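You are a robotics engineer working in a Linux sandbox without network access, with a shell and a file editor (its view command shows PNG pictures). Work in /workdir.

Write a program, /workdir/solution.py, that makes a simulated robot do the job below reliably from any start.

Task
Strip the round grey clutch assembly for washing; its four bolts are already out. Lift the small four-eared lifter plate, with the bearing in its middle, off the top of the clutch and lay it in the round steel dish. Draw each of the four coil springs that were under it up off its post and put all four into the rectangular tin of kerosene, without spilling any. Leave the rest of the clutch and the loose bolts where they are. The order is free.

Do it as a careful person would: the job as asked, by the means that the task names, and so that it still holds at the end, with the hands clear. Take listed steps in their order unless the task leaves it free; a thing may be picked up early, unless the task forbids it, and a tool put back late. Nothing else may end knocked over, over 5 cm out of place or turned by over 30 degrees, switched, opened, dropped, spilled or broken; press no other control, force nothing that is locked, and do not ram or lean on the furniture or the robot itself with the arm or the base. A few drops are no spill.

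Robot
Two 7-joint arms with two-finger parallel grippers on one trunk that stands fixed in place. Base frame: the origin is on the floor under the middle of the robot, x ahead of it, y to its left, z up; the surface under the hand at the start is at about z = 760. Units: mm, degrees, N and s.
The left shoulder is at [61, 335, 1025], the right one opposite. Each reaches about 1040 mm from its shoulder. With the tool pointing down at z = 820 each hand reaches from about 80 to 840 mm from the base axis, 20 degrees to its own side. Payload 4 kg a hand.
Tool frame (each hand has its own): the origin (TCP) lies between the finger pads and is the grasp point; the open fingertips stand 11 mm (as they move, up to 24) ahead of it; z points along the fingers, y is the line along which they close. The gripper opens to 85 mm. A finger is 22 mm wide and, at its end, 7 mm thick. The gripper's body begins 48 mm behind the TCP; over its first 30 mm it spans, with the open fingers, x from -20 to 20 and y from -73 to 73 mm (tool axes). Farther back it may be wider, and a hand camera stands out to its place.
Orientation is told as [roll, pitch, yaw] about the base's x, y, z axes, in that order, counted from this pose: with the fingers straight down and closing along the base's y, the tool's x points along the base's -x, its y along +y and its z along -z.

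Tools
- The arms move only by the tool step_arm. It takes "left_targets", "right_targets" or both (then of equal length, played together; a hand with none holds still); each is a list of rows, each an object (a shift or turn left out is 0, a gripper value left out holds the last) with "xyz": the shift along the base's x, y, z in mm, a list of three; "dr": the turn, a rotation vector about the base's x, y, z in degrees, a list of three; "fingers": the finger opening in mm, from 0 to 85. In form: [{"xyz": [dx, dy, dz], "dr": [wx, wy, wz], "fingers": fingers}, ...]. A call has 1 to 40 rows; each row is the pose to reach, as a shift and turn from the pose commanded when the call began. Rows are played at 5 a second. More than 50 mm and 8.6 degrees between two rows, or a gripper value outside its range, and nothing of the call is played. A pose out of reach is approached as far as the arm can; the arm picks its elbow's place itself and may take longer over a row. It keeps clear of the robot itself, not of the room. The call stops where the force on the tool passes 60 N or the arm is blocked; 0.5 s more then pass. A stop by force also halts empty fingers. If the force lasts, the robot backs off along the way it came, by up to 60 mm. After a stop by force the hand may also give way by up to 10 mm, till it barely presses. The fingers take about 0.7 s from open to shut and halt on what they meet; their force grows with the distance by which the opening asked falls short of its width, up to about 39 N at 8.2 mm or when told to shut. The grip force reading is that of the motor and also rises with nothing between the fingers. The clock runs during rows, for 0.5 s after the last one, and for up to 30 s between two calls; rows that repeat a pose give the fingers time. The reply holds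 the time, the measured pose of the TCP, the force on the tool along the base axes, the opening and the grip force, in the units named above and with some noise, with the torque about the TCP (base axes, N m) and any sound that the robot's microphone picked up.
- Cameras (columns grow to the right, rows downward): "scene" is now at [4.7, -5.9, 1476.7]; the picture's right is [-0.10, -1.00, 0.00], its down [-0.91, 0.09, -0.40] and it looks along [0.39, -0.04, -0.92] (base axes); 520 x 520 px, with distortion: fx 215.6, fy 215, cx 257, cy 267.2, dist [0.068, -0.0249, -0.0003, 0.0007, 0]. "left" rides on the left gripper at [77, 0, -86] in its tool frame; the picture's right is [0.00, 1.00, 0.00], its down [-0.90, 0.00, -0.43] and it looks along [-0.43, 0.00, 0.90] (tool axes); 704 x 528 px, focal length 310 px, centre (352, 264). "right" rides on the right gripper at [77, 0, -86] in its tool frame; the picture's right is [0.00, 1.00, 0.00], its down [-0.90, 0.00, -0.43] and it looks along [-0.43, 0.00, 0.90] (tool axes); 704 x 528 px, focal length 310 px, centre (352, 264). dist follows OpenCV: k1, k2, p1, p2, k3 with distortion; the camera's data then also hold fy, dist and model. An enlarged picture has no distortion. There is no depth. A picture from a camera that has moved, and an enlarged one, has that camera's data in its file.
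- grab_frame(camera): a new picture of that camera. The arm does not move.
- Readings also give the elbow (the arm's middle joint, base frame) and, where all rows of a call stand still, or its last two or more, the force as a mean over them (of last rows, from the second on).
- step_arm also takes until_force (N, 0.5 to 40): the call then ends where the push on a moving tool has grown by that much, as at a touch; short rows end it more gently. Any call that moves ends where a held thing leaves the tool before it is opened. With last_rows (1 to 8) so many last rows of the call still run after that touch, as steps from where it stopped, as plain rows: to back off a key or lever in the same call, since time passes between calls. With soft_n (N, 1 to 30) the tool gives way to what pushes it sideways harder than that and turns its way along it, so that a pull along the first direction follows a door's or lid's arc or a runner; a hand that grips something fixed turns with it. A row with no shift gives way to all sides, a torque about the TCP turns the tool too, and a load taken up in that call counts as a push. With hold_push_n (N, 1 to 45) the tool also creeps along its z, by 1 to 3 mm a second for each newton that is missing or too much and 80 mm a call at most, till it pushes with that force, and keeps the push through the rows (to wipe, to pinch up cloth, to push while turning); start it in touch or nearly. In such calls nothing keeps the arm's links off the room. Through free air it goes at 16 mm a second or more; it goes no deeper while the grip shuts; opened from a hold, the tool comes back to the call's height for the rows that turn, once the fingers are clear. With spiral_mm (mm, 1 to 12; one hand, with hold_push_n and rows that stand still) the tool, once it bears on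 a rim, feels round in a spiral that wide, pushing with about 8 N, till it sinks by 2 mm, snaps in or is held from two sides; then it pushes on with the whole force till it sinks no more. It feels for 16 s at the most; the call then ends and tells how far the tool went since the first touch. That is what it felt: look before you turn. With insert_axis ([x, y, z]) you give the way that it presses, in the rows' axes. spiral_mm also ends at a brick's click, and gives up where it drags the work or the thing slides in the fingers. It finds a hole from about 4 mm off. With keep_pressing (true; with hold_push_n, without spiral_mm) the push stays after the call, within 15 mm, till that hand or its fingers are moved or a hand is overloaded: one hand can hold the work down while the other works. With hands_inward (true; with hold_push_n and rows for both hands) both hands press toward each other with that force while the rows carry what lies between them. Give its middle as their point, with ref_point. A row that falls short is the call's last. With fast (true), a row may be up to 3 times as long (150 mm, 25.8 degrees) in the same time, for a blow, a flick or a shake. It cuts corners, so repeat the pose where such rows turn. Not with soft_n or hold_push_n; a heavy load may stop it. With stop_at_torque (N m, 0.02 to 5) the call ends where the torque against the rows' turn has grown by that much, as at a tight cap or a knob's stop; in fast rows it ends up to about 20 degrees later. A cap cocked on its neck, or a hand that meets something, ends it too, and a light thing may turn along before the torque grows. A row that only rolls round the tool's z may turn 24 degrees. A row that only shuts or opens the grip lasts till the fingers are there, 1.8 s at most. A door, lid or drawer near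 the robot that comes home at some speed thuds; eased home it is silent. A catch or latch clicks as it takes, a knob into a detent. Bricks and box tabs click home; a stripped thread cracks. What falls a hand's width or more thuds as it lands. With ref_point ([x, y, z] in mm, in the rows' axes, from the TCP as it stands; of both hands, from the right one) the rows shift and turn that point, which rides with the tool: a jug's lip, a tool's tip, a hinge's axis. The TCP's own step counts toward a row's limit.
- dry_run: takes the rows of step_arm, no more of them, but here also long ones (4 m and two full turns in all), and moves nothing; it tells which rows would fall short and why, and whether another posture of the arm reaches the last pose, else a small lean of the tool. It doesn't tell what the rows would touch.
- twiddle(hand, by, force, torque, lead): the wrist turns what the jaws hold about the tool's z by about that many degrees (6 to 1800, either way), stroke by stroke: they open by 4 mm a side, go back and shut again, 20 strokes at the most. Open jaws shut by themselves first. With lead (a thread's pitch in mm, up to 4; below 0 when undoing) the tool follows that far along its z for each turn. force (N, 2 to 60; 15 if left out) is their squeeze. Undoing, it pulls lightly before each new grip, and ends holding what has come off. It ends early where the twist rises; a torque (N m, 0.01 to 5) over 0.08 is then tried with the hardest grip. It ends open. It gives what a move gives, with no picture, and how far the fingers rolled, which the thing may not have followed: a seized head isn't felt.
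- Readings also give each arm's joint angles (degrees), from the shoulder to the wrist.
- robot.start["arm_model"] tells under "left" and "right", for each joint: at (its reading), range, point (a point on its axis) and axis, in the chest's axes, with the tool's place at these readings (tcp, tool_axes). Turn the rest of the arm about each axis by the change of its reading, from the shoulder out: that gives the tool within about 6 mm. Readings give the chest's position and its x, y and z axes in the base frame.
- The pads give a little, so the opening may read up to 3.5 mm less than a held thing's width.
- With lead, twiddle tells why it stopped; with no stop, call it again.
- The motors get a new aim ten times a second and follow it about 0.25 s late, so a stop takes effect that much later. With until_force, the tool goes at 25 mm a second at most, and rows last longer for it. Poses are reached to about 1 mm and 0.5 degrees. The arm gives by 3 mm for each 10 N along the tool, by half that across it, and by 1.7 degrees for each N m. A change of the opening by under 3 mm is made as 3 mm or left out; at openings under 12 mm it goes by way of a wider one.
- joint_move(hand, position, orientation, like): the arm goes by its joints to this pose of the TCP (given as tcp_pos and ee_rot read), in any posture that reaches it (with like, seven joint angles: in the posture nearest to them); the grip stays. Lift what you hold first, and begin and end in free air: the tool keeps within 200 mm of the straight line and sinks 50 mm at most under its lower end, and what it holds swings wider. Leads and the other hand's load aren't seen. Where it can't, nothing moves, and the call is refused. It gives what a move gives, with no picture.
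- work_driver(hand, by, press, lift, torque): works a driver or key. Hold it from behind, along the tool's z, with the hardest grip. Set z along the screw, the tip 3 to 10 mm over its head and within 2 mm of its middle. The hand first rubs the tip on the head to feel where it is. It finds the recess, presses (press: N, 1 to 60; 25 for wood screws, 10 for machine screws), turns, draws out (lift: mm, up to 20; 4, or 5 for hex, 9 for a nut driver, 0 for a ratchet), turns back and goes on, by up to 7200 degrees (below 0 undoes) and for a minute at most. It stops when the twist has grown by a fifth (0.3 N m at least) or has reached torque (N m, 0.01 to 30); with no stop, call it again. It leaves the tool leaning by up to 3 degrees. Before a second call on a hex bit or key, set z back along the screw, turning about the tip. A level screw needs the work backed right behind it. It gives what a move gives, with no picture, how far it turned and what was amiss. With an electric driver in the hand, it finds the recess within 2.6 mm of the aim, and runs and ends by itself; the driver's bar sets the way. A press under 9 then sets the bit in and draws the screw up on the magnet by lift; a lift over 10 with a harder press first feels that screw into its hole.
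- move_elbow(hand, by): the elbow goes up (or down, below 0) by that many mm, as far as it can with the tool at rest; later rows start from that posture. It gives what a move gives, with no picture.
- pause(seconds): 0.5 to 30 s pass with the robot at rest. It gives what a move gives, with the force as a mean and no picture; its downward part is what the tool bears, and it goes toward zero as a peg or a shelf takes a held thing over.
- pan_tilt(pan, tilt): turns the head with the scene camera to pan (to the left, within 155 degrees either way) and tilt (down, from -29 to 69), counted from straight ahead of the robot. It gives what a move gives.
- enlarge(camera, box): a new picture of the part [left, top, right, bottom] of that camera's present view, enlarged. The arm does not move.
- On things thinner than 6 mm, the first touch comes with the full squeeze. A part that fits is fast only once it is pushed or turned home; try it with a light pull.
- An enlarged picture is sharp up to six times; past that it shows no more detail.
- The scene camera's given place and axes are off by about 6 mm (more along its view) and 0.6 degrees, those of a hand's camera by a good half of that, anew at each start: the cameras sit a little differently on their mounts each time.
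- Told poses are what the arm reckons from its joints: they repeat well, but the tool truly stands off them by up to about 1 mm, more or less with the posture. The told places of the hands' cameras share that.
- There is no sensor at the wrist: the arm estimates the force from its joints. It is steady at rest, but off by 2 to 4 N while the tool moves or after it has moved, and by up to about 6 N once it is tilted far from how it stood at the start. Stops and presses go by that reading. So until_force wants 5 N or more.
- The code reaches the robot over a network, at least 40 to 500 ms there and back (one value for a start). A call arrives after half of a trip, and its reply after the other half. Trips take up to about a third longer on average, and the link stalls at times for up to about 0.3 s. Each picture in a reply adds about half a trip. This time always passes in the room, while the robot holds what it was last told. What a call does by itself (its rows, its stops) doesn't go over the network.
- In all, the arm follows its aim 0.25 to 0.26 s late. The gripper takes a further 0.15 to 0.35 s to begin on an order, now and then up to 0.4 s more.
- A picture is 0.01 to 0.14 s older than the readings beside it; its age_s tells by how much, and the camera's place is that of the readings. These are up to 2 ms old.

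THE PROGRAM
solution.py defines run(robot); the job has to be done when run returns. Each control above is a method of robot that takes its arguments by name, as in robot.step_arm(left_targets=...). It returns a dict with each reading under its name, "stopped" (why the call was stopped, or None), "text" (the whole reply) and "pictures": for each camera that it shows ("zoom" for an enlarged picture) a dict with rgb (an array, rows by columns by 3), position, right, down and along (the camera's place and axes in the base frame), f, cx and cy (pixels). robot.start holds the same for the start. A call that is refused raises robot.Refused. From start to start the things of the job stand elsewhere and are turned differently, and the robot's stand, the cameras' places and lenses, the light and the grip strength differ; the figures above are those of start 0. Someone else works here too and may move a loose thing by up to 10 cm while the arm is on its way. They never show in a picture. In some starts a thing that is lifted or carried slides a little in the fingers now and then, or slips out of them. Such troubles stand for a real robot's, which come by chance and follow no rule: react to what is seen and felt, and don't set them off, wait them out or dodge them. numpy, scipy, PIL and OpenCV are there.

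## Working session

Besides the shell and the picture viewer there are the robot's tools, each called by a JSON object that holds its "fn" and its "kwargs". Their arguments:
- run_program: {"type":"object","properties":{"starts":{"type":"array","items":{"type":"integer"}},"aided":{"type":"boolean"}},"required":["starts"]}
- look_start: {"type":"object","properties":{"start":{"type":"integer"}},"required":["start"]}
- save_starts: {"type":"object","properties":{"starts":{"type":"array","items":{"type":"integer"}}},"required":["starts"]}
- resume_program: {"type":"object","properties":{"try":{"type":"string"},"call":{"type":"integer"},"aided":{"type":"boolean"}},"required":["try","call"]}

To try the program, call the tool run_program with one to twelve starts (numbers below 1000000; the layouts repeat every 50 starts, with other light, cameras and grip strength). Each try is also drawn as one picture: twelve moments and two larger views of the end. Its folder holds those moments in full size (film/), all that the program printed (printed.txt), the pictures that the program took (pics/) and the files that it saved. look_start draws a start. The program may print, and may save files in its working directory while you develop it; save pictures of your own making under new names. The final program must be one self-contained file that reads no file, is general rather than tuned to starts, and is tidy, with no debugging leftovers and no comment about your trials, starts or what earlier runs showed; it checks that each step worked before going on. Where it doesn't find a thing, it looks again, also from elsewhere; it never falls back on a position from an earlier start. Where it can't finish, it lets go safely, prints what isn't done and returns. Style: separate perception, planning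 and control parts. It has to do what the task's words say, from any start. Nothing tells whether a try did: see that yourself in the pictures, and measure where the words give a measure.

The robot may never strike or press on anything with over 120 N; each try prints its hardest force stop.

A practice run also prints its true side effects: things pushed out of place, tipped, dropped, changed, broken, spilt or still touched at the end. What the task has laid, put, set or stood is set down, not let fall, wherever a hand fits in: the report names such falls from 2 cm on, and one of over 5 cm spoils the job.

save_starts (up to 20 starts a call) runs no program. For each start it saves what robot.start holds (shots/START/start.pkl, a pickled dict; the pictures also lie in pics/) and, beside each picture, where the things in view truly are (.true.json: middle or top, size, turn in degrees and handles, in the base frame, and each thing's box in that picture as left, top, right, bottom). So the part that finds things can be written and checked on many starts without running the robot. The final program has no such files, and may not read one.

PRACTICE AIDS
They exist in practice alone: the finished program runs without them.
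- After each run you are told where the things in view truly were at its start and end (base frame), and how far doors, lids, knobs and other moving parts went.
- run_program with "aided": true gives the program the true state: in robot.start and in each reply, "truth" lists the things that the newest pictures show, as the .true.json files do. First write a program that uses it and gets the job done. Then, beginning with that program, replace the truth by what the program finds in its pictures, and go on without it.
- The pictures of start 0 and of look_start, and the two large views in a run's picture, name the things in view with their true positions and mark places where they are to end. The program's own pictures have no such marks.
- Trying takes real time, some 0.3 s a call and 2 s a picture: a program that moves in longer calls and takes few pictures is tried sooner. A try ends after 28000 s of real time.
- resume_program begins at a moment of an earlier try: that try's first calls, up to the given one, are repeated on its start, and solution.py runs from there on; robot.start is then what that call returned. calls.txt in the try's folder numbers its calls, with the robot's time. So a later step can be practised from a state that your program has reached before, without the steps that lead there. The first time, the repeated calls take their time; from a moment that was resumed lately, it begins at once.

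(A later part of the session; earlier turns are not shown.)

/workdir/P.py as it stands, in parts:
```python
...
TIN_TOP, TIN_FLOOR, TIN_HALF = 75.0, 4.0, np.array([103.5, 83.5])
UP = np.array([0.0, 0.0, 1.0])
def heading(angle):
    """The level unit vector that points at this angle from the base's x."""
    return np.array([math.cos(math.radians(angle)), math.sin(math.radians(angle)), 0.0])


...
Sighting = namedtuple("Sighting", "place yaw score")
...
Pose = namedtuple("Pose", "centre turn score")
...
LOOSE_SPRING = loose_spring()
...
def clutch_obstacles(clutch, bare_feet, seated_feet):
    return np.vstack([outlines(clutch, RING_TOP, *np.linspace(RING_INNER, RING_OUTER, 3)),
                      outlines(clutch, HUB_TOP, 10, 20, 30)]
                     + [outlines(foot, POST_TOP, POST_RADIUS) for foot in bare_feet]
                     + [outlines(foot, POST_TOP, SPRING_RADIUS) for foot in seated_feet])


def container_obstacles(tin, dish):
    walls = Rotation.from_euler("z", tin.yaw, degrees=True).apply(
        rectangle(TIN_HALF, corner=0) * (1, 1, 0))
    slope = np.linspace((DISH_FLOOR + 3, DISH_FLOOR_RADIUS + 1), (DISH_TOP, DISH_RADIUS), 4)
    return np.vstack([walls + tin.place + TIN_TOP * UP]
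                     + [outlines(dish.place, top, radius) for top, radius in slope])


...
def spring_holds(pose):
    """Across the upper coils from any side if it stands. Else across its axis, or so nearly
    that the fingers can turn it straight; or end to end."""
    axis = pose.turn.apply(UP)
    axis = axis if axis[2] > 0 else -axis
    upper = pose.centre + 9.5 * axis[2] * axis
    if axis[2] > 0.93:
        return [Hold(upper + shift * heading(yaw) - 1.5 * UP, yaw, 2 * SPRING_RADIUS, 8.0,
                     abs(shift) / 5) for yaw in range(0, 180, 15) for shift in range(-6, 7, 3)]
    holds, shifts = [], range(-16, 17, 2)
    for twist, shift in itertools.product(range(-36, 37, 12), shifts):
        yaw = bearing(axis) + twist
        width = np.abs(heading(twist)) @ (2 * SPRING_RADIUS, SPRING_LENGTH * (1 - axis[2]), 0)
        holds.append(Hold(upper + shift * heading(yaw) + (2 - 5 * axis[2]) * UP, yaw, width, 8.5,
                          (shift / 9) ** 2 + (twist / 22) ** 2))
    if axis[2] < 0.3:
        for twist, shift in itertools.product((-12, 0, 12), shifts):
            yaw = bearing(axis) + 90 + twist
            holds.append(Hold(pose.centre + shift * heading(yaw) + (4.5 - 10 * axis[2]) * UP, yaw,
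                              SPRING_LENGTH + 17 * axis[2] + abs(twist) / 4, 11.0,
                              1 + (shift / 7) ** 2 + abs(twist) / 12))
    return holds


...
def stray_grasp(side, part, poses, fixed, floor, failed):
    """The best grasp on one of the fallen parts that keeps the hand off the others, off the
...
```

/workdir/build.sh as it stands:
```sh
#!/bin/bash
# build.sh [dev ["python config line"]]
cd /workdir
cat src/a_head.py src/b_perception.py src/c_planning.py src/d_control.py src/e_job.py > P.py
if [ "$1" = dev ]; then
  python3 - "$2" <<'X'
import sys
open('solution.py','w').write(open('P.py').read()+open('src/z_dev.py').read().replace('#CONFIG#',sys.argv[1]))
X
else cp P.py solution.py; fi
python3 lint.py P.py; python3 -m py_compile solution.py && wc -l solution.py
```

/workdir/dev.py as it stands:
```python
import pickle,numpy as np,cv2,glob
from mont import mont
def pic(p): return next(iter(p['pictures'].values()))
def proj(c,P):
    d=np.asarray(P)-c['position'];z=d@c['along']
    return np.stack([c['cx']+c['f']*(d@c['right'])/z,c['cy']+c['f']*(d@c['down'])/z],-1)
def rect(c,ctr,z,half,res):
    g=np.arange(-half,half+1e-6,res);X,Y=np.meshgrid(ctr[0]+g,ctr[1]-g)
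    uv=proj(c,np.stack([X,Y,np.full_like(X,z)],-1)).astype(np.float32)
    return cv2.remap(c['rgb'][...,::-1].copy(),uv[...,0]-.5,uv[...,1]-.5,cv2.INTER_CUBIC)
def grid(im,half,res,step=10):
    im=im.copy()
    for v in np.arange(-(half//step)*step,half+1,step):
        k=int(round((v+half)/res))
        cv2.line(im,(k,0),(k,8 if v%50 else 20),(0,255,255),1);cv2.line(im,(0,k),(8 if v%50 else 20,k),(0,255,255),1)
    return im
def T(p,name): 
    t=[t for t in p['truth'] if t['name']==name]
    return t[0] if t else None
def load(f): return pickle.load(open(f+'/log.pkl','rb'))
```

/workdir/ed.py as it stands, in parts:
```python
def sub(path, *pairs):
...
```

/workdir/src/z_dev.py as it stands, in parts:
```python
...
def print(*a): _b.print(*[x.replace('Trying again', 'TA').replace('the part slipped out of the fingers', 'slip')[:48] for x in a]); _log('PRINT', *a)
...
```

```bash
cd /workdir; cat src/e_job.py; cat src/z_dev.py
```

```text
# ======================================================================================
# The job
# ======================================================================================

class Job:
    """Ties perception, planning and control together, and keeps what is known and done."""

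    MOVED_AT_MOST = 140.0
    TRIES = 5

    def __init__(self, robot):
        self.robot = robot
        self.arms = {side: Arm(robot, side) for side in SIDE_SIGN}
        self.bench, self.bench_felt = NOMINAL_BENCH, False
        self.sightings = {}
        self.plate_done = False
        self.springs_done, self.spots_used = 0, 0
        self.slips, self.failed_grasps = [], []

    def note(self, mishap):
        print(f"Trying again: {mishap}.")
        if isinstance(mishap, Slipped):
            self.slips.append(mishap.place)

    # ---- getting about ---------------------------------------------------------------

    def clear_height(self, arm, goal):
        """The TCP's height for the way to a goal. A load is carried no higher than need be."""
        if arm.load is None:
            return self.bench + LOW_LOOK
        sag = tip_sag(tool_turn(arm.side, goal, arm.yaw), arm.opening)
        return self.bench + tallest_on_way(arm.tcp, goal, self.sighting_of(TIN)) + 11 \
            + sag + arm.load.hang + fingertip_lead(arm.opening)

    def travel(self, arm, point, yaw, fingers=None):
        """Go up, if need be, and then over to a point at or above the clear height."""
        clear = self.clear_height(arm, point)
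        if arm.tcp[2] < clear - 2:
            arm.rise(clear, 20)
        arm.glide(at_height(point, max(point[2], clear)), yaw, fingers=fingers)

    def rest(self, arm):
        point = rest_point(arm.side, self.bench)
        if np.linalg.norm(arm.tcp - point) > 30:
            self.travel(arm, point, arm.yaw)

    def other_than(self, arm):
        return next(other for other in self.arms.values() if other is not arm)

    def arm_for(self, container):
        """The arm on the container's side, empty, and with the other one out of its way."""
        for arm in self.arms.values():
            self.put_back(arm)
        arm = self.arms[nearer_side(self.place_of(container))]
        self.rest(self.other_than(arm))
        return arm

    # ---- looking ---------------------------------------------------------------------

    def place_of(self, shape):
        return at_height(self.sightings[shape.name].place, self.bench)

    def sighting_of(self, shape):
        return self.sightings[shape.name]._replace(place=self.place_of(shape))

    def view_of(self, arm, place, yaw, height):
        self.travel(arm, vantage(place, yaw, height), yaw, None if arm.load else WIDEST_OPENING)
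        return arm.look()

    def survey(self):
        """Find the clutch, the dish and the tin with both hands' cameras."""
        for arm in self.arms.values():
            arm.unfold(survey_point(arm.side, self.bench))
        shapes = (CLUTCH, DISH, TIN)
        for shift, yaw in (((0, 0, 0), 0), ((60, -160, 0), 0), ((0, 180, 0), 30),
                           ((140, 0, -40), 90), ((-120, 0, 0), 60)):
            for arm in self.arms.values():
                sign = SIDE_SIGN[arm.side]
                if any(shift):
                    self.rest(self.other_than(arm))
                    self.travel(arm, survey_point(arm.side, self.bench)
                                + np.multiply(shift, (1, sign, 1)), yaw * sign)
                view = arm.look()
                for shape in shapes:
                    found = seen(view, shape, at_height(arm.tcp, self.bench), 550)
                    known = self.sightings.get(shape.name)
                    if found and (known is None or found.score > known.score):
                        self.sightings[shape.name] = found
            if len(self.sightings) == len(shapes):
                return
        raise Mishap("not found: " + ", ".join(s.name for s in shapes
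                                               if s.name not in self.sightings))

    def search(self, arm, shape):
        """Find a thing anew from high up, and from elsewhere if need be."""
        last = self.place_of(shape)
        for place, yaw, height in search_vantages(arm.side, last, arm.yaw):
            view = self.view_of(arm, place, yaw, height)
            found = seen(view, shape, last, 2 * self.MOVED_AT_MOST)
            if found:
                self.sightings[shape.name] = found
                return found
        raise Mishap(f"the {shape.name} is not to be seen")

    def view_of_clutch(self, arm, yaw, height=LOW_LOOK):
        """A picture from above the clutch, following it if it has been moved."""
        for _ in range(self.TRIES):
            last = self.place_of(CLUTCH)
            view = self.view_of(arm, last, yaw, height)
            found = seen(view, CLUTCH, last, self.MOVED_AT_MOST, (-6, -3, 0, 3, 6)) \
                or self.search(arm, CLUTCH)
            self.sightings[CLUTCH.name] = found
            if level_distance(found.place, last) < 25:
                return view
        raise Mishap("the clutch isn't where it was just seen")

    def measure_clutch(self, arm, yaw):
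        """A close picture of the clutch, and the clutch's exact place. At a hand's first
        visit, pictures from two sides also tell how its camera truly sits."""
        views = []
        if not arm.calibrated:
            other_yaw = yaw + 90 * SIDE_SIGN[arm.side] * (1 if abs(yaw) < 100 else -1)
            views = [self.view_of_clutch(arm, other_yaw, height) for height in (200, LOW_LOOK)]
        views.append(self.view_of_clutch(arm, yaw))
        place, mount, misfit = fit_ring(views, self.place_of(CLUTCH), arm.mount,
                                        height_doubt=0.5 if self.bench_felt else 2.0,
                                        mount_doubt=0.01 if arm.calibrated else 1.0)
        arm.calibrated = misfit < 0.8
        if not arm.calibrated:
            raise Mishap("the pictures of the clutch don't agree")
        arm.mount = mount
        if not self.bench_felt:
            self.bench = place[2]
        self.sightings[CLUTCH.name] = self.sightings[CLUTCH.name]._replace(place=place)
        return views[-1], self.place_of(CLUTCH)

    def close_views(self, arm, point, radius, masks=()):
        """Enlarged pictures, from four sides, of what lies within this radius of a point."""
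        views = []
        for tcp, yaw in close_vantages(arm.side, at_height(point, self.bench)):
            self.travel(arm, tcp, yaw, WIDEST_OPENING)
            views.append(arm.look(arm.look().box_round(point, radius), masks))
        return views

    def hints_on_bench(self, arm, part, container):
        """Look over the bench round where parts were lost. Yields likely poses with their rests."""
        clutch, tin = self.place_of(CLUTCH), self.sighting_of(TIN)
        rests = rests_on_bench(part, clutch, self.place_of(container))
        ruled_out = [(clutch, RING_OUTER + 3), (self.place_of(DISH), DISH_RADIUS - 10)]
        for place, yaw in stray_vantages(arm.side, self.slips, clutch, self.place_of(container)):
            self.travel(arm, vantage(place, yaw, HIGH_LOOK), yaw, WIDEST_OPENING)
            hints = [(guess, rest) for box in BENCH_BOXES
                     for guess, rest in likely_poses([arm.look(box)], part, rests)
                     if not inside_tin(guess.centre, tin)
                     and all(level_distance(guess.centre, spot) > span for spot, span in ruled_out)]
            if hints:
                guess, rest = max(hints, key=lambda hint: hint[0].score)
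                ruled_out.append((guess.centre, 15))
                yield guess, rest

    # ---- taking and setting down -----------------------------------------------------

    def take(self, arm, grasp):
        """Come down round a part, shut the fingers on it and draw it straight up."""
        lead = fingertip_lead(grasp.width)
        hold = tcp_for(arm.side, grasp.tips, grasp.yaw, lead)
        hold[2] += tip_sag(tool_turn(arm.side, hold, grasp.yaw), grasp.width)
        self.travel(arm, hold, grasp.yaw, grasp.opening)
        if grasp.gap is None:
            if (arm.lower(hold, 0) or 0) > 3:
                raise Mishap("the fingers met something on their way down")
        else:
            lift = grasp.gap + lead - fingertip_lead(grasp.opening)
            early = arm.lower(hold - lift * UP, 10)
            if early is None or abs(early) > (4.5 if self.bench_felt else 8):
                raise Mishap("the fingers didn't touch down where they should")
            if not self.bench_felt:
                self.bench, self.bench_felt = self.bench + early, True
                arm.calibrated = False
            arm.rise(arm.tcp[2] + lift, 10)
        arm.grip(grasp)
        try:
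            arm.rise(arm.tcp[2] + grasp.hang + 14, 4)
        except Mishap:
            arm.release(grasp.opening)
            raise

    def set_down(self, arm, spot):
        """Lower the load till it bears on the floor at this spot, and only then let go."""
        load = arm.load
        point = tcp_for(arm.side, spot + load.hang * UP, arm.yaw, fingertip_lead(load.width))
        self.travel(arm, point, arm.yaw)
        early = arm.lower(point, 12 + load.hang / 2)
        if early is None or early > 15:
            raise Mishap("the part didn't touch down where it should")
        arm.release(load.opening)
        arm.rise(self.bench + LOW_LOOK, 15)

    def deliver(self, arm, container, next_spot):
        """Carry the load to its container, see that this is still there, and set it down."""
        for _ in range(self.TRIES):
            try:
                known = self.sighting_of(container)
                self.travel(arm, known.place, arm.yaw)
                view = arm.look()
                fresh = still_there(view, container, known)
                if fresh is None:
                    self.search(arm, container)
                    continue
                self.sightings[container.name] = fresh
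                self.set_down(arm, next_spot(fresh))
                return
            except Mishap as mishap:
                if arm.load is None:
                    raise
                self.note(mishap)
        raise Mishap(f"no way into the {container.name}")

    def put_back(self, arm):
        """If the hand holds something, set that down at the place of its grasp."""
        load = arm.load
        if load is not None:
            point = tcp_for(arm.side, load.tips, load.yaw, fingertip_lead(load.width))
            self.travel(arm, point, load.yaw)
            arm.lower(point, 45)
            arm.release(load.opening)
            arm.rise(self.bench + LOW_LOOK, 15)

    def transfer(self, arm, grasp, container, next_spot):
        """Take a part and set it down in its container, noting a grasp that fails."""
        try:
            self.take(arm, grasp)
        except Mishap as mishap:
            if not isinstance(mishap, Slipped):
                self.failed_grasps.append(grasp)
            raise
        self.failed_grasps.clear()
        self.deliver(arm, container, next_spot)

    def obstacles(self, bare_feet, seated_feet):
        return np.vstack([clutch_obstacles(self.place_of(CLUTCH), bare_feet, seated_feet),
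                          container_obstacles(self.sighting_of(TIN), self.sighting_of(DISH))])

    # ---- the lifter plate ------------------------------------------------------------

    def plate_in_dish(self, arm):
        """The plate's sighting in the dish, or None; notes whether the plate is there."""
        dish = self.place_of(DISH)
        view = self.view_of(arm, dish, arm.yaw, 160)
        dish = seen(view, DISH, dish, self.MOVED_AT_MOST) or self.search(arm, DISH)
        self.sightings[DISH.name] = dish
        plate = seen(view, PLATE, dish.place + DISH_FLOOR * UP, 40, (0, PLATE_THICKNESS))
        self.plate_done = plate is not None
        return plate

    def turn_over(self, giver, plate):
        """Take the plate out of the dish and pass it from hand to hand, which turns it over;
        then lay it on the clutch's posts, where the first hand can take it again."""
        taker, clutch = self.other_than(giver), self.place_of(CLUTCH)
        grasp = dished_plate_grasp(giver.side, plate, self.place_of(DISH))
        back = fingertip_lead(PLATE_SPAN) - HANDOVER_OVERLAP / 2
        self.plate_done = False
        self.take(giver, grasp)
        self.travel(giver, at_height(giver.tcp, self.bench + HIGH_LOOK), giver.yaw)
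        try:
            giver.swing(*handover_pose(giver.side, self.bench, back))
            taker.swing(*handover_pose(taker.side, self.bench, back + 70))
            taker.set_fingers(WIDEST_OPENING)
            taker.slide(handover_pose(taker.side, self.bench, back)[0], 5, until_force=8)
            taker.grip(grasp._replace(tips=clutch + (POST_TOP - 4) * UP, yaw=0.0))
            giver.release(WIDEST_OPENING)
        finally:
            empty, holding = (giver, taker) if taker.load else (taker, giver)
            empty.slide(empty.tcp + empty.turn.apply(90 * UP), 15)
            empty.unfold(rest_point(empty.side, self.bench))
            holding.unfold(clutch + (-80, 0, HIGH_LOOK))
        self.put_back(taker)

    def find_fallen_plate(self, arm, sighting):
        """Look where it was sighted, if it was, over the bench, and round clutch and dish."""
        clutch = self.place_of(CLUTCH)
        for site in itertools.chain(
                [sighting.place] if sighting else [],
                (guess.centre for guess, _ in self.hints_on_bench(arm, LOOSE_PLATE, DISH)),
                plate_sites(self.slips[-1] if self.slips else clutch, clutch, self.place_of(DISH))):
            for _ in range(3):
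                views = self.close_views(arm, at_height(site, self.bench + 25), 85)
                pose = fallen_plate(views, at_height(site, self.bench))
                if pose.score >= LOOSE_PLATE.sure and level_distance(pose.centre, site) < 25:
                    return pose
                if pose.score < 0.8 * LOOSE_PLATE.sure:
                    break
                site = pose.centre
        raise Mishap("the lifter plate is not to be seen")

    def plan_plate(self, arm):
        """A grasp on the plate, on the clutch or wherever it has fallen."""
        view, clutch = self.measure_clutch(arm, plate_yaw(arm.side))
        plate = seen(view, PLATE, clutch + POST_TOP * UP, 8)
        if plate and level_distance(plate.place, clutch) < 4:
            return seated_plate_grasp(arm.side, plate, clutch, self.failed_grasps)
        posts = seen(view, POSTS, clutch, 3)
        feet = [clutch + offset for offset in post_offsets(posts.yaw)] if posts else []
        pose = self.find_fallen_plate(arm, plate or self.plate_in_dish(arm))
        self.plate_done = level_distance(pose.centre, self.place_of(DISH)) < DISH_RADIUS - 25
        floor = self.bench + (DISH_FLOOR if self.plate_done else 0)
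        grasp = stray_grasp(arm.side, LOOSE_PLATE, [pose], self.obstacles([], feet), floor,
                            self.failed_grasps)
        if grasp is None:
            raise Mishap("there is no room for the fingers round the lifter plate")
        return grasp

    def stow_plate(self):
        """Lay the plate in the dish, right way up. One that has fallen in is laid down anew."""
        for tries_left in range(3 * self.TRIES, 0, -1):
            try:
                arm = self.arm_for(DISH)
                self.search(arm, DISH)
                grasp = self.plan_plate(arm)
                self.plate_done = False
                self.transfer(arm, grasp, DISH, lambda dish: dish.place + DISH_FLOOR * UP)
                plate = self.plate_in_dish(arm)
                if plate is None:
                    raise Mishap("the lifter plate isn't seen in the dish")
                view = arm.look(arm.look().box_round(plate.place, PLATE_SPAN))
                if tries_left < 4 or not upside_down(view, plate):
                    return
                self.turn_over(arm, plate)
            except Mishap as mishap:
                self.note(mishap)

    # ---- the springs -----------------------------------------------------------------

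    def next_tin_spot(self, tin):
        self.spots_used += 1
        return tin_spot(tin, self.spots_used - 1)

    def springs_on_clutch(self, arm, seated):
        """The poses of springs that have fallen on the clutch, beside those on their posts."""
        clutch = self.place_of(CLUTCH)
        masks = [(foot + height * UP, 10) for foot in seated for height in (RING_TOP, POST_TOP - 2)]
        views = self.close_views(arm, clutch + RING_TOP * UP, RING_OUTER + 20, masks)
        return fallen_springs(views, spring_rests_on_clutch(clutch))

    def springs_on_bench(self, arm):
        for guess, rest in self.hints_on_bench(arm, LOOSE_SPRING, TIN):
            poses = fallen_springs(self.close_views(arm, guess.centre, 55),
                                   [rest._replace(around=guess.centre, reach=14)])
            if poses:
                return poses
        return []

    def plan_spring(self, arm):
        """A grasp on the next spring, or None if none is seen outside the tin. One that has
        fallen on the clutch comes first, as it may be in the way; one on the bench last."""
        view, clutch = self.measure_clutch(arm, spring_yaw(arm.side, self.place_of(CLUTCH)))
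        posts = seen(view, POSTS, clutch, 3)
        if posts is None or seen(view, PLATE, clutch + POST_TOP * UP, 20):
            raise Mishap("the posts aren't seen uncovered")
        feet = sorted((clutch + offset for offset in post_offsets(posts.yaw)),
                      key=lambda foot: level_distance(foot, self.place_of(TIN)))
        seated = [foot for foot in feet if carries_spring(view, foot)]
        strays = []
        if len(seated) + self.springs_done < SPRING_COUNT:
            strays = self.springs_on_clutch(arm, seated)
            if not strays and not seated:
                strays = self.springs_on_bench(arm)
        if not strays and not seated:
            return None
        grasps = [stray_grasp(arm.side, LOOSE_SPRING, strays, self.obstacles(feet, seated),
                              self.bench, self.failed_grasps),
                  seated_spring_grasp(arm.side, seated, body_points(LOOSE_SPRING, strays),
                                      self.failed_grasps)]
        grasp = cheapest([(failures_like(g, self.failed_grasps), g) for g in grasps if g])
        if grasp is None:
            raise Mishap("there is no room for the fingers round a spring")
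        return grasp

    def stow_springs(self):
        """Put the springs into the tin. One that slips over the tin has fallen into it if the
        hand was already on its way down, or else if it is found nowhere outside."""
        self.slips.clear()
        self.search(self.arm_for(TIN), TIN)
        for _ in range(SPRING_COUNT + 3 * self.TRIES):
            try:
                arm = self.arm_for(TIN)
                grasp = self.plan_spring(arm)
                if grasp is None:
                    break
                self.transfer(arm, grasp, TIN, self.next_tin_spot)
                self.springs_done += 1
            except Mishap as mishap:
                if isinstance(mishap, Slipped) and mishap.place[2] < self.bench + TIN_TOP + 30 \
                        and inside_tin(mishap.place, self.sighting_of(TIN)):
                    self.springs_done += 1
                else:
                    self.note(mishap)
        else:
            return
        self.springs_done += sum(inside_tin(slip, self.sighting_of(TIN)) for slip in self.slips)

    # ---- the whole -------------------------------------------------------------------

    def work(self):
        self.survey()
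        self.stow_plate()
        self.stow_springs()

    def withdraw(self):
        for arm in self.arms.values():
            try:
                self.put_back(arm)
                self.rest(arm)
            except (Mishap, self.robot.Refused) as mishap:
                print(f"The {arm.side} hand isn't clear: {mishap}.")

    def report(self):
        if not self.plate_done:
            print("Not done: the lifter plate isn't in the dish.")
        if self.springs_done < SPRING_COUNT:
            print(f"Not done: {self.springs_done} of {SPRING_COUNT} springs are in the tin.")
        if self.plate_done and self.springs_done >= SPRING_COUNT:
            print("Done: the lifter plate lies in the dish and the springs are in the tin.")


def run(robot):
    job = Job(robot)
    try:
        job.work()
    except (Mishap, robot.Refused) as mishap:
        print(f"Stopping: {mishap}.")
    job.withdraw()
    job.report()


# ---------------------------------------------------------------- development wrapper
import pickle as _pickle, builtins as _b, time as _time, traceback as _tb
_F = open('log.txt', 'w')
_LOG = []
def _log(*a): _b.print(*a, file=_F, flush=True)
def print(*a): _b.print(*[x.replace('Trying again', 'TA').replace('the part slipped out of the fingers', 'slip')[:48] for x in a]); _log('PRINT', *a)
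CONFIG = {}
#CONFIG#

class _Proxy:
    def __init__(s, r):
        s._r = r; s.start = r.start; s.Refused = r.Refused; s.last = r.start; s.n = 0; s.tag = ''
    def __getattr__(s, name):
        f = getattr(s._r, name)
        def call(**k):
            s.n += 1
            try: o = f(**k)
            except s.Refused as e:
                _log(s.n, name, 'REFUSED', e); raise
            if name in ('grab_frame', 'enlarge'):
                _LOG.append((s.tag or _tb.extract_stack()[-4].name, k['camera'], s.last, o)); _log(s.n, name, k, len(_LOG) - 1)
            else:
                s.last = o
                h = 'left' if 'left_targets' in k or k.get('hand') == 'left' else 'right'
                extra = [l[:110] for l in o['text'].split('\n') if not l.startswith(('left', 'right', 'clock', 'chest', 'head', 'truth'))]
                who = '/'.join(x.name for x in _tb.extract_stack()[-5:-1] if x.name != '_play')
                _log(s.n, who, h[0], o['clock'], o[h + '_tcp_pos'], o[h + '_ee_rot'], 'F', o[h + '_wrist_force'], 'w', o[h + '_opening'], 'e', round(o[h + '_elbow'][2]), 'j', [round(j) for j in o[h + '_joint angles']], extra)
                if extra and 'stop' in extra[0] and not any('changed by as much' in e for e in extra): _b.print(s.n, who, o[h + '_tcp_pos'], [e[:70] for e in extra])
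            return o
        return call

_RNG = [None]; _PLAN = {}
_take0, _play0 = Job.take, Arm._play
def _take(self, arm, grasp):
    kind = 'plate' if grasp.radius > 25 else 'spring'; rng = _RNG[0]
    _PLAN.pop('at', None)
    _log('GRASP', kind, grasp)
    left = CONFIG.get(kind, 0)
    free = kind == 'plate' or CONFIG.get('multi') or (_PLAN.get('seated', 4) + self.springs_done >= 4 and grasp.gap == .8)
    if left and free and rng.random() < CONFIG.get('p', .6) + (kind == 'plate'):
        CONFIG[kind] = left - 1
        lo, hi = CONFIG.get(kind + '_at', (-20, 60))
        _PLAN['at'] = rng.uniform(lo, hi)
    return _take0(self, arm, grasp)
def _play(self, points, turns, fingers=None, **options):
    who = _tb.extract_stack()[-2].name, _tb.extract_stack()[-3].name
    if self.load is not None and 'at' in _PLAN and who[1] == 'travel' and 'deliver' in [x.name for x in _tb.extract_stack()]:
        at = _PLAN['at']; start = self.commanded; end = points[-1]; far = np.linalg.norm(end - start)
        if (at < 0) == (who[0] == 'rise'):
            del _PLAN['at']
            if at > 1000: at = far - (at - 1000)
            d = min(far, max(3, far + at) if at < 0 else at); n = max(2, math.ceil(d / (20 if at < 0 else 25)))
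            rows = [{'xyz': ((end - start) / far * d * (k + 1) / n).tolist()} for k in range(n)]
            for r in rows[-2:]: r['fingers'] = min(85, self.load.width + 10)
            self.robot.step_arm(**{self.side + '_targets': rows})
            self._note(self.robot.step_arm(**{self.side + '_targets': [{'fingers': 0}] * 3}))
            _log('INJECTED', round(at)); _b.print('inj', round(at)); self.load = None; raise Slipped(self.tcp + (end - start) / far * min(50, far - d))
    return _play0(self, points, turns, fingers, **options)
Job.take, Arm._play = _take, _play
_ssg0 = seated_spring_grasp
def seated_spring_grasp(side, feet, *a):
    _PLAN['seated'] = len(feet); return _ssg0(side, feet, *a)

_STRAYS = []; _CV = {}
_cv0 = Job.close_views
def _cv(self, arm, point, radius, masks=()):
    _CV.update(first=len(_LOG), point=point, radius=radius, masks=masks, mount=arm.mount, clutch=self.place_of(CLUTCH), dish=self.place_of(DISH))
    return _cv0(self, arm, point, radius, masks)
Job.close_views = _cv
def _found(name, R):
    n, c = _CV['first'], _CV['clutch']
    _STRAYS.append(dict(_CV, part=name, result=[(r.centre, r.turn.as_matrix(), r.score) for r in R]))
    T = [x for x in _LOG[n][3].get('truth', []) if x['name'] in ('worn clutch spring', 'clutch lifter plate') and name[-5:] in x['name']]
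    T = [x for x in T if level_distance(x['centre'], _CV['point']) < _CV['radius'] and not (abs(x['centre'][2] - 785) < 2 and x['tilt'] < 4)]
    f = lambda v: ','.join('%d' % round(a) for a in v)
    if R or T: _b.print('  at', ' '.join('%s t%d %.2f' % (f(r.centre - c), math.degrees(math.acos(min(1, abs(r.turn.apply(UP)[2])))), r.score) for r in R[:2]), '| true', ' '.join('%s t%d' % (f(x['centre'] - c), x['tilt']) for x in T))
_fs0, _fp0 = fallen_springs, fallen_plate
def fallen_springs(*a):
    R = _fs0(*a); _found('spring', R); return R
def fallen_plate(*a):
    r = _fp0(*a); _found('lifter plate', [r] if r.score > .33 else []); return r

for _n in ('locate', 'still_there', 'fit_ring'):
    def _wrap(f, n):
        def g(*a, **k):
            t = _time.process_time(); r = f(*a, **k)
            if n == 'fit_ring': _log('   ring', r[0].round(1), r[1].round(2), round(r[2], 2))
            else: _log('   ', n, a[1].name, None if r is None else (r.place.round(1), round(r.yaw, 1), round(r.score, 2)), 't%.1f' % (_time.process_time() - t))
            return r
        return g
    globals()[_n] = _wrap(globals()[_n], _n)

if CONFIG.get('only') == 'plate':
    Job.stow_springs = lambda self: None
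    Job.report = lambda self: print('plate', str(self.plate_done))
if 'tries' in CONFIG: Job.TRIES = CONFIG['tries']
_run = run
def run(robot):
    p = _Proxy(robot)
    _RNG[0] = np.random.default_rng(int(robot.start['pictures']['left']['rgb'].sum()) % 100000)
    try: _run(p)
    finally:
        _b.print('clock', p.last['clock'], 'calls', p.n)
        if CONFIG.get('pickle', True): _pickle.dump(_LOG, open('log.pkl', 'wb')); _pickle.dump(_STRAYS, open('strays.pkl', 'wb'))
```

```bash
cd /workdir; cat t22.py; cat ed.py; cat v1.py; ls runs | tail -20; df -h . | tail -1
```

```text
from dev import *
from P import *
import re
rng=np.random.default_rng(0)
D=[]
for f in sorted(glob.glob('runs/01[5-9]*')):
    txt=open(f+'/log.txt').read()
    for tag,cam,last,o in load(f):
        w=last[cam+'_opening']; tcp=np.array(last[cam+'_tcp_pos'])
        if 40<w<75 and last[cam+'_finger_force']>10 and tcp[2]<900:
            m=re.findall(r'ring \[[^\]]*\] \[([^\]]*)\]',txt)[0]; mount=np.array(m.split(),float)
            v=View(pic(o),mount,w,[(tcp-fingertip_lead(w)*UP,1.25*35.7)])
            D.append((v,at_height(T(o,'steel parts dish')['centre'] if T(o,'steel parts dish') else T(o,'parts dish')['centre'],761)))
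print(len(D))
for div,least in ((80,.35),(55,.35),(40,.35),(40,.25)):
    tr=[scan(v,DISH,c,6,DISH.radius/div,[0.],least=least).score for v,c in D]
    out=[]
    for d in (12,20,35,60,100):
        out.append(max(scan(v,DISH,c+d*heading(a),6,DISH.radius/div,[0.],least=least).score for v,c in D[::2] for a in range(0,360,45)))
    print(div,least,np.percentile(tr,[0,10,50]).round(2),np.round(out,2))
def sub(path, *pairs):
    s=open(path).read()
    for a,b in pairs:
        if isinstance(a,tuple):
            i=s.index(a[0]); j=s.index(a[1],i) if a[1] else len(s); s=s[:i]+b+s[j:]
        else:
            assert s.count(a)==1,(path,a,s.count(a)); s=s.replace(a,b)
    open(path,'w').write(s)
from dev import *
import sys
ims=[]
for a in sys.argv[1:]:
    f,k=a.split(':');f=glob.glob('runs/'+f+'*')[0];L=load(f);S=pickle.load(open(f+'/strays.pkl','rb'))[int(k)]
    for j in (1,3,5,7): ims.append(pic(L[S['first']+j][3])['rgb'][:,88:616,::-1].copy())
mont(ims,'m.png',cols=4,scale=.62)
018_start165
018_start166
018_start167
018_start168
018_start169
018_start200
019_start101
019_start108
019_start113
019_start119
019_start160
019_start162
019_start165
019_start56
020_start201
020_start202
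020_start203
020_start204
020_start205
020_start206
/dev/vda        252G   12G   70G  15% /
```

```bash
cd /workdir; python3 - <<'X'
from ed import sub
sub('src/c_planning.py',("itertools.product((-12, 0, 12), shifts)","itertools.product(range(-24, 25, 12), shifts)"))
X
./build.sh dev "CONFIG.update(spring=3, p=.8, spring_at=(1095,1175))"
cat > t23.py <<'X'
from P import *
import time
tin=Sighting(np.array([560.,300,760]),20.,1); dish=Sighting(np.array([560.,-300,760]),0,1)
fixed=container_obstacles(tin,dish)
n=heading(tin.yaw-90)
for th in range(0,180,15):
    out=[]
    for gap in (0,4,10):
        d=8.5*abs(math.cos(math.radians(th)))+14*abs(math.sin(math.radians(th)))+gap
        c=tin.place+n*(TIN_HALF[1]+d)+8.5*UP
        pose=Pose(c,Rotation.from_euler('ZY',[tin.yaw+th,90],degrees=True),1)
        g=stray_grasp('left',LOOSE_SPRING,[pose],fixed,760,[])
        out.append(None if g is None else (round((g.tips-c)@n),round((g.tips-c)@heading(tin.yaw)),round(g.tips[2]-760),round(g.yaw-tin.yaw),round(g.width)))
    print(th,out)
X
python3 t23.py
```

```text
1519 solution.py
0 [(-3, -16, 2, 168, 22), (12, 0, 2, 90, 28), (6, 0, 2, 90, 28)]
15 [(14, 1, 2, 93, 31), (12, 1, 2, 93, 31), (6, 0, 2, 93, 31)]
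30 [(14, 1, 2, 96, 34), (12, 1, 2, 96, 34), (6, 1, 2, 96, 34)]
45 [(16, -3, 2, 81, 30), (14, -2, 2, 81, 30), (10, -2, 2, 81, 30)]
60 [(14, -1, 2, 84, 27), (10, -1, 2, 84, 27), (6, -1, 2, 84, 27)]
75 [(12, -1, 2, 87, 22), (10, -1, 2, 87, 22), (4, 0, 2, 87, 22)]
90 [(10, 0, 2, 90, 17), (8, 0, 2, 90, 17), (2, 0, 2, 90, 17)]
105 [(12, 1, 2, 93, 22), (10, 1, 2, 93, 22), (4, 0, 2, 93, 22)]
120 [(14, 1, 2, 96, 27), (10, 1, 2, 96, 27), (6, 1, 2, 96, 27)]
135 [(16, 3, 2, 99, 30), (14, 2, 2, 99, 30), (10, 2, 2, 99, 30)]
150 [(14, -1, 2, 84, 34), (12, -1, 2, 84, 34), (6, -1, 2, 84, 34)]
165 [(14, -1, 2, 87, 31), (12, -1, 2, 87, 31), (6, 0, 2, 87, 31)]
```

```bash
cd /workdir; python3 - <<'X'
from ed import sub
sub('src/c_planning.py',("""        under = (across < half_width + margin) & (along > hold.width / 2 - 1) \\
            & (along < max(opening / 2 + beyond, least) + margin)
""","""        between = (along < hold.width / 2 - 1) & (height < 30)
        under = (across < half_width + margin) & ~between \\
            & (along < max(opening / 2 + beyond, least) + margin)
"""))
X
./build.sh dev "CONFIG.update(spring=3, p=.8, spring_at=(1095,1175))"; python3 t23.py | head -4
```

```text
1520 solution.py
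0 [(14, 0, 2, 90, 28), (12, 0, 2, 90, 28), (6, 0, 2, 90, 28)]
15 [(14, 1, 2, 93, 31), (12, 1, 2, 93, 31), (6, 0, 2, 93, 31)]
30 [(14, 1, 2, 96, 34), (12, 1, 2, 96, 34), (6, 1, 2, 96, 34)]
45 [(16, -3, 2, 81, 30), (14, -2, 2, 81, 30), (10, -2, 2, 81, 30)]
```

{"fn": "run_program", "kwargs": {"starts": [207,208,209,210,211,212], "aided": true}}

```text
start 207: the program ran to its end; ended at 705 s after 566 calls; force stops 0; side effects: none; picture: runs/021_start207/film.png
truly, at the start (base frame, mm): clutch lifter plate middle [550.0, -1.0, 804.0], turned -90.0 degrees; parts dish top [401.0, -215.0, 774.0], turned 169.0 degrees; worn clutch spring middle [568.0, -19.0, 785.0], turned -90.0 degrees; kerosene wash tin middle [513.0, 186.0, 797.0], turned 89.0 degrees; worn clutch spring middle [568.0, 18.0, 785.0], turned -90.0 degrees; worn clutch spring middle [532.0, 18.0, 785.0], turned -90.0 degrees; worn clutch spring middle [532.0, -18.0, 785.0], turned -90.0 degrees; lifter bearing ring middle [550.0, 0.0, 804.0], turned to 0.0 degrees (shut 0.0, open 360.0); steel parts dish middle [401.0, -215.0, 781.0], turned 169.0 degrees; ribbed clutch hub middle [550.0, 0.0, 778.0], turned -90.0 degrees; clutch pressure plate middle [550.0, 0.0, 780.0], turned -90.0 degrees; clutch bolt middle [690.0, -119.0, 771.0], turned -90.0 degrees
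truly, at the end (base frame, mm): clutch lifter plate middle [400.0, -217.0, 778.0], turned -96.0 degrees; parts dish top [401.0, -215.0, 774.0], turned 169.0 degrees; kerosene wash tin middle [513.0, 186.0, 797.0], turned 89.0 degrees; worn clutch spring middle [565.0, 65.0, 768.0], turned -112.0 degrees; lifter bearing ring middle [400.0, -216.0, 778.0], turned to 0.1 degrees (shut 0.0, open 360.0); steel parts dish middle [401.0, -215.0, 781.0], turned 169.0 degrees
truly, parts that move: lifter bearing ring turns from 0 (shut) to 360 (open) degrees: 0 at the start, 0 to 0.1 on the way, 0.1 at the end; main bearing ring turns from 0 (shut) to 360 (open) degrees: 0 at the start, 0 to 0 on the way, 0 at the end; connecting rod turns from 0 (shut) to 360 (open) degrees: 0 at the start, 0 to 0 on the way, 0 at the end
inj 59
TA: slip.
  at -75,46,10 t85 0.97 | true -74,45,6 t90
158 rise/slide [475.6, 51.4, 875.4] ['stopped in row 4 (left hand): the held thing left the tool; the comman']
TA: slip.
  at  | true 15,63,6 t90
  at 16,66,10 t89 0.91 | true 15,63,6 t90
TA: there is no room for the fingers round a spr
  at  | true 15,63,6 t90
  at 15,63,8 t85 0.92 | true 15,63,6 t90
TA: there is no room for the fingers round a spr
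  at  | true 15,64,6 t90
  at 16,66,10 t88 0.91 | true 15,64,6 t90
TA: there is no room for the fingers round a spr
  at  | true 15,63,6 t90
  at 16,65,8 t87 0.91 | true 15,63,6 t90
TA: there is no room for the fingers round a spr
  at  | true 15,63,6 t90
  at 16,64,8 t87 0.90 | true 15,63,6 t90
TA: there is no room for the fingers round a spr
  at  | true 15,63,6 t90
  at 17,64,12 t88 0.91 | true 15,63,6 t90
TA: there is no room for the fingers round a spr
  at  | true 15,63,6 t90
  at 16,64,8 t86 0.91 | true 15,63,6 t90
TA: there is no room for the fingers round a spr
  at  | true 15,63,6 t90
  at 17,66,10 t89 0.91 | true 15,63,6 t90
TA: there is no room for the fingers round a spr
  at  | true 15,63,6 t90
  at 15,64,8 t86 0.92 | true 15,63,6 t90
TA: there is no room for the fingers round a spr
  at  | true 15,63,6 t90
  at 17,65,10 t88 0.92 | true 15,63,6 t90
TA: there is no room for the fingers round a spr
  at  | true 15,64,6 t90
  at 16,66,10 t90 0.91 | true 15,64,6 t90
TA: there is no room for the fingers round a spr
  at  | true 15,63,6 t90
  at 15,64,8 t88 0.92 | true 15,63,6 t90
TA: there is no room for the fingers round a spr
  at  | true 15,63,6 t90
  at 17,66,8 t89 0.91 | true 15,63,6 t90
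TA: there is no room for the fingers round a spr
  at  | true 15,64,6 t90
  at 16,66,10 t89 0.91 | true 15,64,6 t90
TA: there is no room for the fingers round a spr
Not done: 3 of 4 springs are in the tin.
clock 704.5 calls 566

start 208: the program ran to its end; ended at 310 s after 167 calls; force stops 0; side effects: none; picture: runs/021_start208/film.png
truly, at the start (base frame, mm): clutch lifter plate middle [600.0, 49.0, 804.0], turned -90.0 degrees; parts dish top [491.0, -210.0, 774.0], turned 59.0 degrees; worn clutch spring middle [618.0, 31.0, 785.0], turned -90.0 degrees; kerosene wash tin middle [478.0, 317.0, 797.0], turned -130.0 degrees; worn clutch spring middle [618.0, 68.0, 785.0], turned -90.0 degrees; worn clutch spring middle [582.0, 68.0, 785.0], turned -90.0 degrees; worn clutch spring middle [582.0, 31.0, 785.0], turned -90.0 degrees; steel parts dish middle [491.0, -210.0, 781.0], turned 59.0 degrees; lifter bearing ring middle [600.0, 50.0, 804.0], turned to 0.0 degrees (shut 0.0, open 360.0); ribbed clutch hub middle [600.0, 50.0, 778.0], turned -90.0 degrees; clutch pressure plate middle [600.0, 50.0, 780.0], turned -90.0 degrees
truly, at the end (base frame, mm): clutch lifter plate middle [491.0, -211.0, 778.0], turned -90.0 degrees; parts dish top [491.0, -210.0, 774.0], turned 59.0 degrees; kerosene wash tin middle [478.0, 317.0, 797.0], turned -130.0 degrees; worn clutch spring middle [479.0, 285.0, 772.0], turned -33.0 degrees; lifter bearing ring middle [491.0, -210.0, 778.0], turned to 0.0 degrees (shut 0.0, open 360.0); steel parts dish middle [491.0, -210.0, 781.0], turned 59.0 degrees
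truly, parts that move: lifter bearing ring turns from 0 (shut) to 360 (open) degrees: 0 at the start, 0 to 0 on the way, 0 at the end; main bearing ring turns from 0 (shut) to 360 (open) degrees: 0 at the start, 0 to 0 on the way, 0 at the end; connecting rod turns from 0 (shut) to 360 (open) degrees: 0 at the start, 0 to 0 on the way, 0 at the end
inj 132
TA: slip.
  at -59,153,10 t87 0.97 | true -59,152,7 t90
Done: the lifter plate lies in the dish and the 
clock 309.5 calls 167

start 209: the program ran to its end; ended at 280 s after 167 calls; force stops 0; side effects: none; picture: runs/021_start209/film.png
truly, at the start (base frame, mm): clutch lifter plate middle [600.0, -51.0, 804.0], turned -90.0 degrees; parts dish top [433.0, -307.0, 774.0], turned -110.0 degrees; worn clutch spring middle [618.0, -69.0, 785.0], turned -90.0 degrees; kerosene wash tin middle [545.0, 263.0, 797.0], turned 46.0 degrees; worn clutch spring middle [618.0, -32.0, 785.0], turned -90.0 degrees; worn clutch spring middle [582.0, -32.0, 785.0], turned -90.0 degrees; worn clutch spring middle [582.0, -69.0, 785.0], turned -90.0 degrees; lifter bearing ring middle [600.0, -50.0, 804.0], turned to 0.0 degrees (shut 0.0, open 360.0); ribbed clutch hub middle [600.0, -50.0, 778.0], turned -90.0 degrees; steel parts dish middle [433.0, -307.0, 781.0], turned -110.0 degrees; clutch pressure plate middle [600.0, -50.0, 780.0], turned -90.0 degrees
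truly, at the end (base frame, mm): clutch lifter plate middle [432.0, -309.0, 778.0], turned -91.0 degrees; parts dish top [433.0, -307.0, 774.0], turned -110.0 degrees; kerosene wash tin middle [545.0, 263.0, 797.0], turned 46.0 degrees; worn clutch spring middle [543.0, 233.0, 778.0], turned -82.0 degrees; lifter bearing ring middle [432.0, -308.0, 778.0], turned to 0.0 degrees (shut 0.0, open 360.0); steel parts dish middle [433.0, -307.0, 781.0], turned -110.0 degrees
truly, parts that move: lifter bearing ring turns from 0 (shut) to 360 (open) degrees: 0 at the start, 0 to 0 on the way, 0 at the end; main bearing ring turns from 0 (shut) to 360 (open) degrees: 0 at the start, 0 to 0 on the way, 0 at the end; connecting rod turns from 0 (shut) to 360 (open) degrees: 0 at the start, 0 to 0 on the way, 0 at the end; lower bearing ring turns from 0 (shut) to 360 (open) degrees: 0 at the start, 0 to 0 on the way, 0 at the end
inj 129
TA: slip.
  at -32,137,14 t0 0.93 | true -31,137,13 t0
Done: the lifter plate lies in the dish and the 
clock 279.7 calls 167

start 210: the program ran to its end; ended at 344 s after 168 calls; force stops 0; side effects: none; picture: runs/021_start210/film.png
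truly, at the start (base frame, mm): clutch lifter plate middle [650.0, 49.0, 804.0], turned -90.0 degrees; parts dish top [730.0, -415.0, 774.0], turned 166.0 degrees; worn clutch spring middle [668.0, 31.0, 785.0], turned -90.0 degrees; kerosene wash tin middle [643.0, 398.0, 797.0], turned -85.0 degrees; worn clutch spring middle [668.0, 68.0, 785.0], turned -90.0 degrees; worn clutch spring middle [632.0, 68.0, 785.0], turned -90.0 degrees; worn clutch spring middle [632.0, 31.0, 785.0], turned -90.0 degrees; ribbed clutch hub middle [650.0, 50.0, 778.0], turned -90.0 degrees; clutch pressure plate middle [650.0, 50.0, 780.0], turned -90.0 degrees
truly, at the end (base frame, mm): clutch lifter plate middle [730.0, -417.0, 778.0], turned -90.0 degrees; parts dish top [730.0, -415.0, 774.0], turned 166.0 degrees; kerosene wash tin middle [643.0, 398.0, 797.0], turned -85.0 degrees; worn clutch spring middle [665.0, 382.0, 772.0], turned -22.0 degrees; lifter bearing ring middle [730.0, -416.0, 778.0], turned to -0.0 degrees (shut 0.0, open 360.0); steel parts dish middle [730.0, -415.0, 781.0], turned 166.0 degrees
truly, parts that move: lifter bearing ring turns from 0 (shut) to 360 (open) degrees: 0 at the start, 0 to 0 on the way, -0 at the end; left carton flap turns from 0 (shut) to 200 (open) degrees: 183.1 at the start, 183.1 to 183.1 on the way, 183.1 at the end; front carton flap turns from 0 (shut) to 200 (open) degrees: 176.1 at the start, 176.1 to 176.1 on the way, 176.1 at the end; main bearing ring turns from 0 (shut) to 360 (open) degrees: 0 at the start, 0 to 0 on the way, 0 at the end; connecting rod turns from 0 (shut) to 360 (open) degrees: 0 at the start, 0 to 0 on the way, 0 at the end
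inj 231
TA: slip.
  at -57,203,8 t89 0.98 | true -55,204,7 t90
Done: the lifter plate lies in the dish and the 
clock 343.6 calls 168

start 211: the program ran to its end; ended at 277 s after 167 calls; force stops 0; side effects: none; picture: runs/021_start211/film.png
truly, at the start (base frame, mm): clutch lifter plate middle [550.0, 49.0, 804.0], turned -90.0 degrees; parts dish top [545.0, -141.0, 774.0], turned -99.0 degrees; worn clutch spring middle [568.0, 31.0, 785.0], turned -90.0 degrees; kerosene wash tin middle [482.0, 366.0, 797.0], turned 27.0 degrees; worn clutch spring middle [568.0, 68.0, 785.0], turned -90.0 degrees; worn clutch spring middle [532.0, 68.0, 785.0], turned -90.0 degrees; worn clutch spring middle [532.0, 32.0, 785.0], turned -90.0 degrees; steel parts dish middle [545.0, -141.0, 781.0], turned -99.0 degrees; lifter bearing ring middle [550.0, 50.0, 804.0], turned to 0.0 degrees (shut 0.0, open 360.0); ribbed clutch hub middle [550.0, 50.0, 778.0], turned -90.0 degrees; clutch pressure plate middle [550.0, 50.0, 780.0], turned -90.0 degrees; clutch bolt middle [690.0, -69.0, 771.0], turned -90.0 degrees; clutch bolt middle [728.0, -114.0, 765.0], turned -5.0 degrees
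truly, at the end (base frame, mm): clutch lifter plate middle [544.0, -142.0, 778.0], turned -90.0 degrees; parts dish top [545.0, -141.0, 774.0], turned -99.0 degrees; kerosene wash tin middle [482.0, 366.0, 797.0], turned 27.0 degrees; worn clutch spring middle [473.0, 336.0, 772.0], turned 20.0 degrees
truly, parts that move: lifter bearing ring turns from 0 (shut) to 360 (open) degrees: 0 at the start, 0 to 0 on the way, 0 at the end; main bearing ring turns from 0 (shut) to 360 (open) degrees: 0 at the start, 0 to 0 on the way, 0 at the end; connecting rod turns from 0 (shut) to 360 (open) degrees: 0 at the start, 0 to 0 on the way, 0 at the end; lower bearing ring turns from 0 (shut) to 360 (open) degrees: 0 at the start, 0 to 0 on the way, 0 at the end
inj 192
TA: slip.
  at -26,202,10 t87 0.94 | true -25,202,7 t90
Done: the lifter plate lies in the dish and the 
clock 276.7 calls 167

start 212: the program ran to its end; ended at 806 s after 567 calls; force stops 0; side effects: none; picture: runs/021_start212/film.png
truly, at the start (base frame, mm): clutch lifter plate middle [650.0, -51.0, 804.0], turned -90.0 degrees; parts dish top [657.0, -490.0, 774.0], turned -142.0 degrees; worn clutch spring middle [668.0, -69.0, 785.0], turned -90.0 degrees; kerosene wash tin middle [625.0, 303.0, 797.0], turned -97.0 degrees; worn clutch spring middle [632.0, -32.0, 785.0], turned -90.0 degrees; worn clutch spring middle [632.0, -69.0, 785.0], turned -90.0 degrees; lifter bearing ring middle [650.0, -50.0, 804.0], turned to 0.0 degrees (shut 0.0, open 360.0); ribbed clutch hub middle [650.0, -50.0, 778.0], turned -90.0 degrees; clutch pressure plate middle [650.0, -50.0, 780.0], turned -90.0 degrees; steel parts dish middle [657.0, -490.0, 781.0], turned -142.0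 degrees; clutch bolt middle [790.0, -169.0, 771.0], turned -90.0 degrees
truly, at the end (base frame, mm): clutch lifter plate middle [658.0, -493.0, 778.0], turned -91.0 degrees; parts dish top [657.0, -490.0, 774.0], turned -142.0 degrees; kerosene wash tin middle [625.0, 303.0, 797.0], turned -97.0 degrees; worn clutch spring middle [629.0, 179.0, 774.0], turned -78.0 degrees; lifter bearing ring middle [658.0, -492.0, 778.0], turned to -0.0 degrees (shut 0.0, open 360.0); steel parts dish middle [657.0, -490.0, 781.0], turned -142.0 degrees
truly, parts that move: lifter bearing ring turns from 0 (shut) to 360 (open) degrees: 0 at the start, 0 to 0 on the way, -0 at the end; main bearing ring turns from 0 (shut) to 360 (open) degrees: 0 at the start, 0 to 0 on the way, 0 at the end; connecting rod turns from 0 (shut) to 360 (open) degrees: 0 at the start, 0 to 0 on the way, 0 at the end; lower bearing ring turns from 0 (shut) to 360 (open) degrees: 0 at the start, 0 to 0 on the way, 0 at the end
inj 236
TA: slip.
TA: slip.
  at 92,92,15 t0 0.88 | true 92,91,13 t180
  at -21,228,15 t0 0.92 | true -21,229,13 t0
TA: there is no room for the fingers round a spr
  at -21,229,14 t0 0.93 | true -21,229,13 t0
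TA: there is no room for the fingers round a spr
  at -22,228,14 t0 0.92 | true -21,229,13 t0
TA: there is no room for the fingers round a spr
  at -21,228,15 t0 0.92 | true -21,229,13 t0
TA: there is no room for the fingers round a spr
  at -21,229,15 t0 0.91 | true -21,229,13 t0
TA: there is no room for the fingers round a spr
  at -21,229,14 t0 0.91 | true -21,229,13 t0
TA: there is no room for the fingers round a spr
  at -21,228,16 t0 0.91 | true -21,229,13 t0
TA: there is no room for the fingers round a spr
  at -21,228,15 t0 0.94 | true -21,229,13 t0
TA: there is no room for the fingers round a spr
  at -21,229,14 t0 0.91 | true -21,229,13 t0
TA: there is no room for the fingers round a spr
  at -21,228,16 t0 0.94 | true -21,229,13 t0
TA: there is no room for the fingers round a spr
  at -21,229,15 t0 0.93 | true -21,230,13 t0
TA: there is no room for the fingers round a spr
  at -21,228,15 t0 0.94 | true -21,229,13 t0
TA: there is no room for the fingers round a spr
  at -21,228,16 t0 0.93 | true -21,229,13 t0
TA: there is no room for the fingers round a spr
  at -21,228,15 t0 0.91 | true -21,229,13 t0
TA: there is no room for the fingers round a spr
Not done: 3 of 4 springs are in the tin.
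clock 806.2 calls 567
```

```bash
cd /workdir; python3 - <<'X'
from ed import sub
sub('src/c_planning.py',("""                     abs(shift) / 5) for yaw in range(0, 180, 15) for shift in range(-6, 7, 3)]""",
"""                     (shift / 5) ** 2) for yaw in range(0, 180, 5) for shift in range(-12, 13, 3)]"""))
X
./build.sh dev "CONFIG.update(spring=3, p=.8, spring_at=(1095,1175))"
cat > t24.py <<'X'
from P import *
import time
dish=Sighting(np.array([560.,-300,760]),0,1)
for ty in (20,22.5):
  tin=Sighting(np.array([560.,300,760]),ty,1)
  fixed=np.vstack([container_obstacles(tin,dish),clutch_obstacles(np.array([550.,0,760]),[],[])])
  n=heading(tin.yaw-90)
  for gap in (0,2,4,6,10,14,30):
    t=time.time()
    c=tin.place+n*(TIN_HALF[1]+8.5+gap)+14*UP
    g=stray_grasp('left',LOOSE_SPRING,[Pose(c,Rotation.identity(),1)],fixed,760,[])
    print(gap,None if g is None else (round((g.tips-c)@n),round((g.tips-c)@heading(tin.yaw)),round(g.tips[2]-760),round(g.yaw-tin.yaw),round(g.width),g.opening),round(time.time()-t,1))
X
python3 t24.py; python3 v1.py 021_start207:2 021_start212:1
```

```text
1520 solution.py
0 (12, 0, 14, 90, 17, 22.0) 0.1
2 (12, 0, 14, 90, 17, 25.0) 0.1
4 (12, 0, 14, 90, 17, 28.0) 0.1
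6 (9, 0, 14, 90, 17, 28.0) 0.1
10 (6, 0, 14, 90, 17, 28.0) 0.1
14 (3, 0, 14, 90, 17, 32.0) 0.1
30 (0, 0, 14, 80, 17, 32.0) 0.1
0 None 0.1
2 (12, -1, 16, 88, 17, 22.0) 0.1
4 (12, -1, 14, 88, 17, 25.0) 0.1
6 (9, 0, 16, 88, 17, 25.0) 0.1
10 (6, 0, 14, 88, 17, 25.0) 0.1
14 (6, 0, 14, 88, 17, 32.0) 0.1
30 (0, 0, 14, 78, 17, 32.0) 0.1
```

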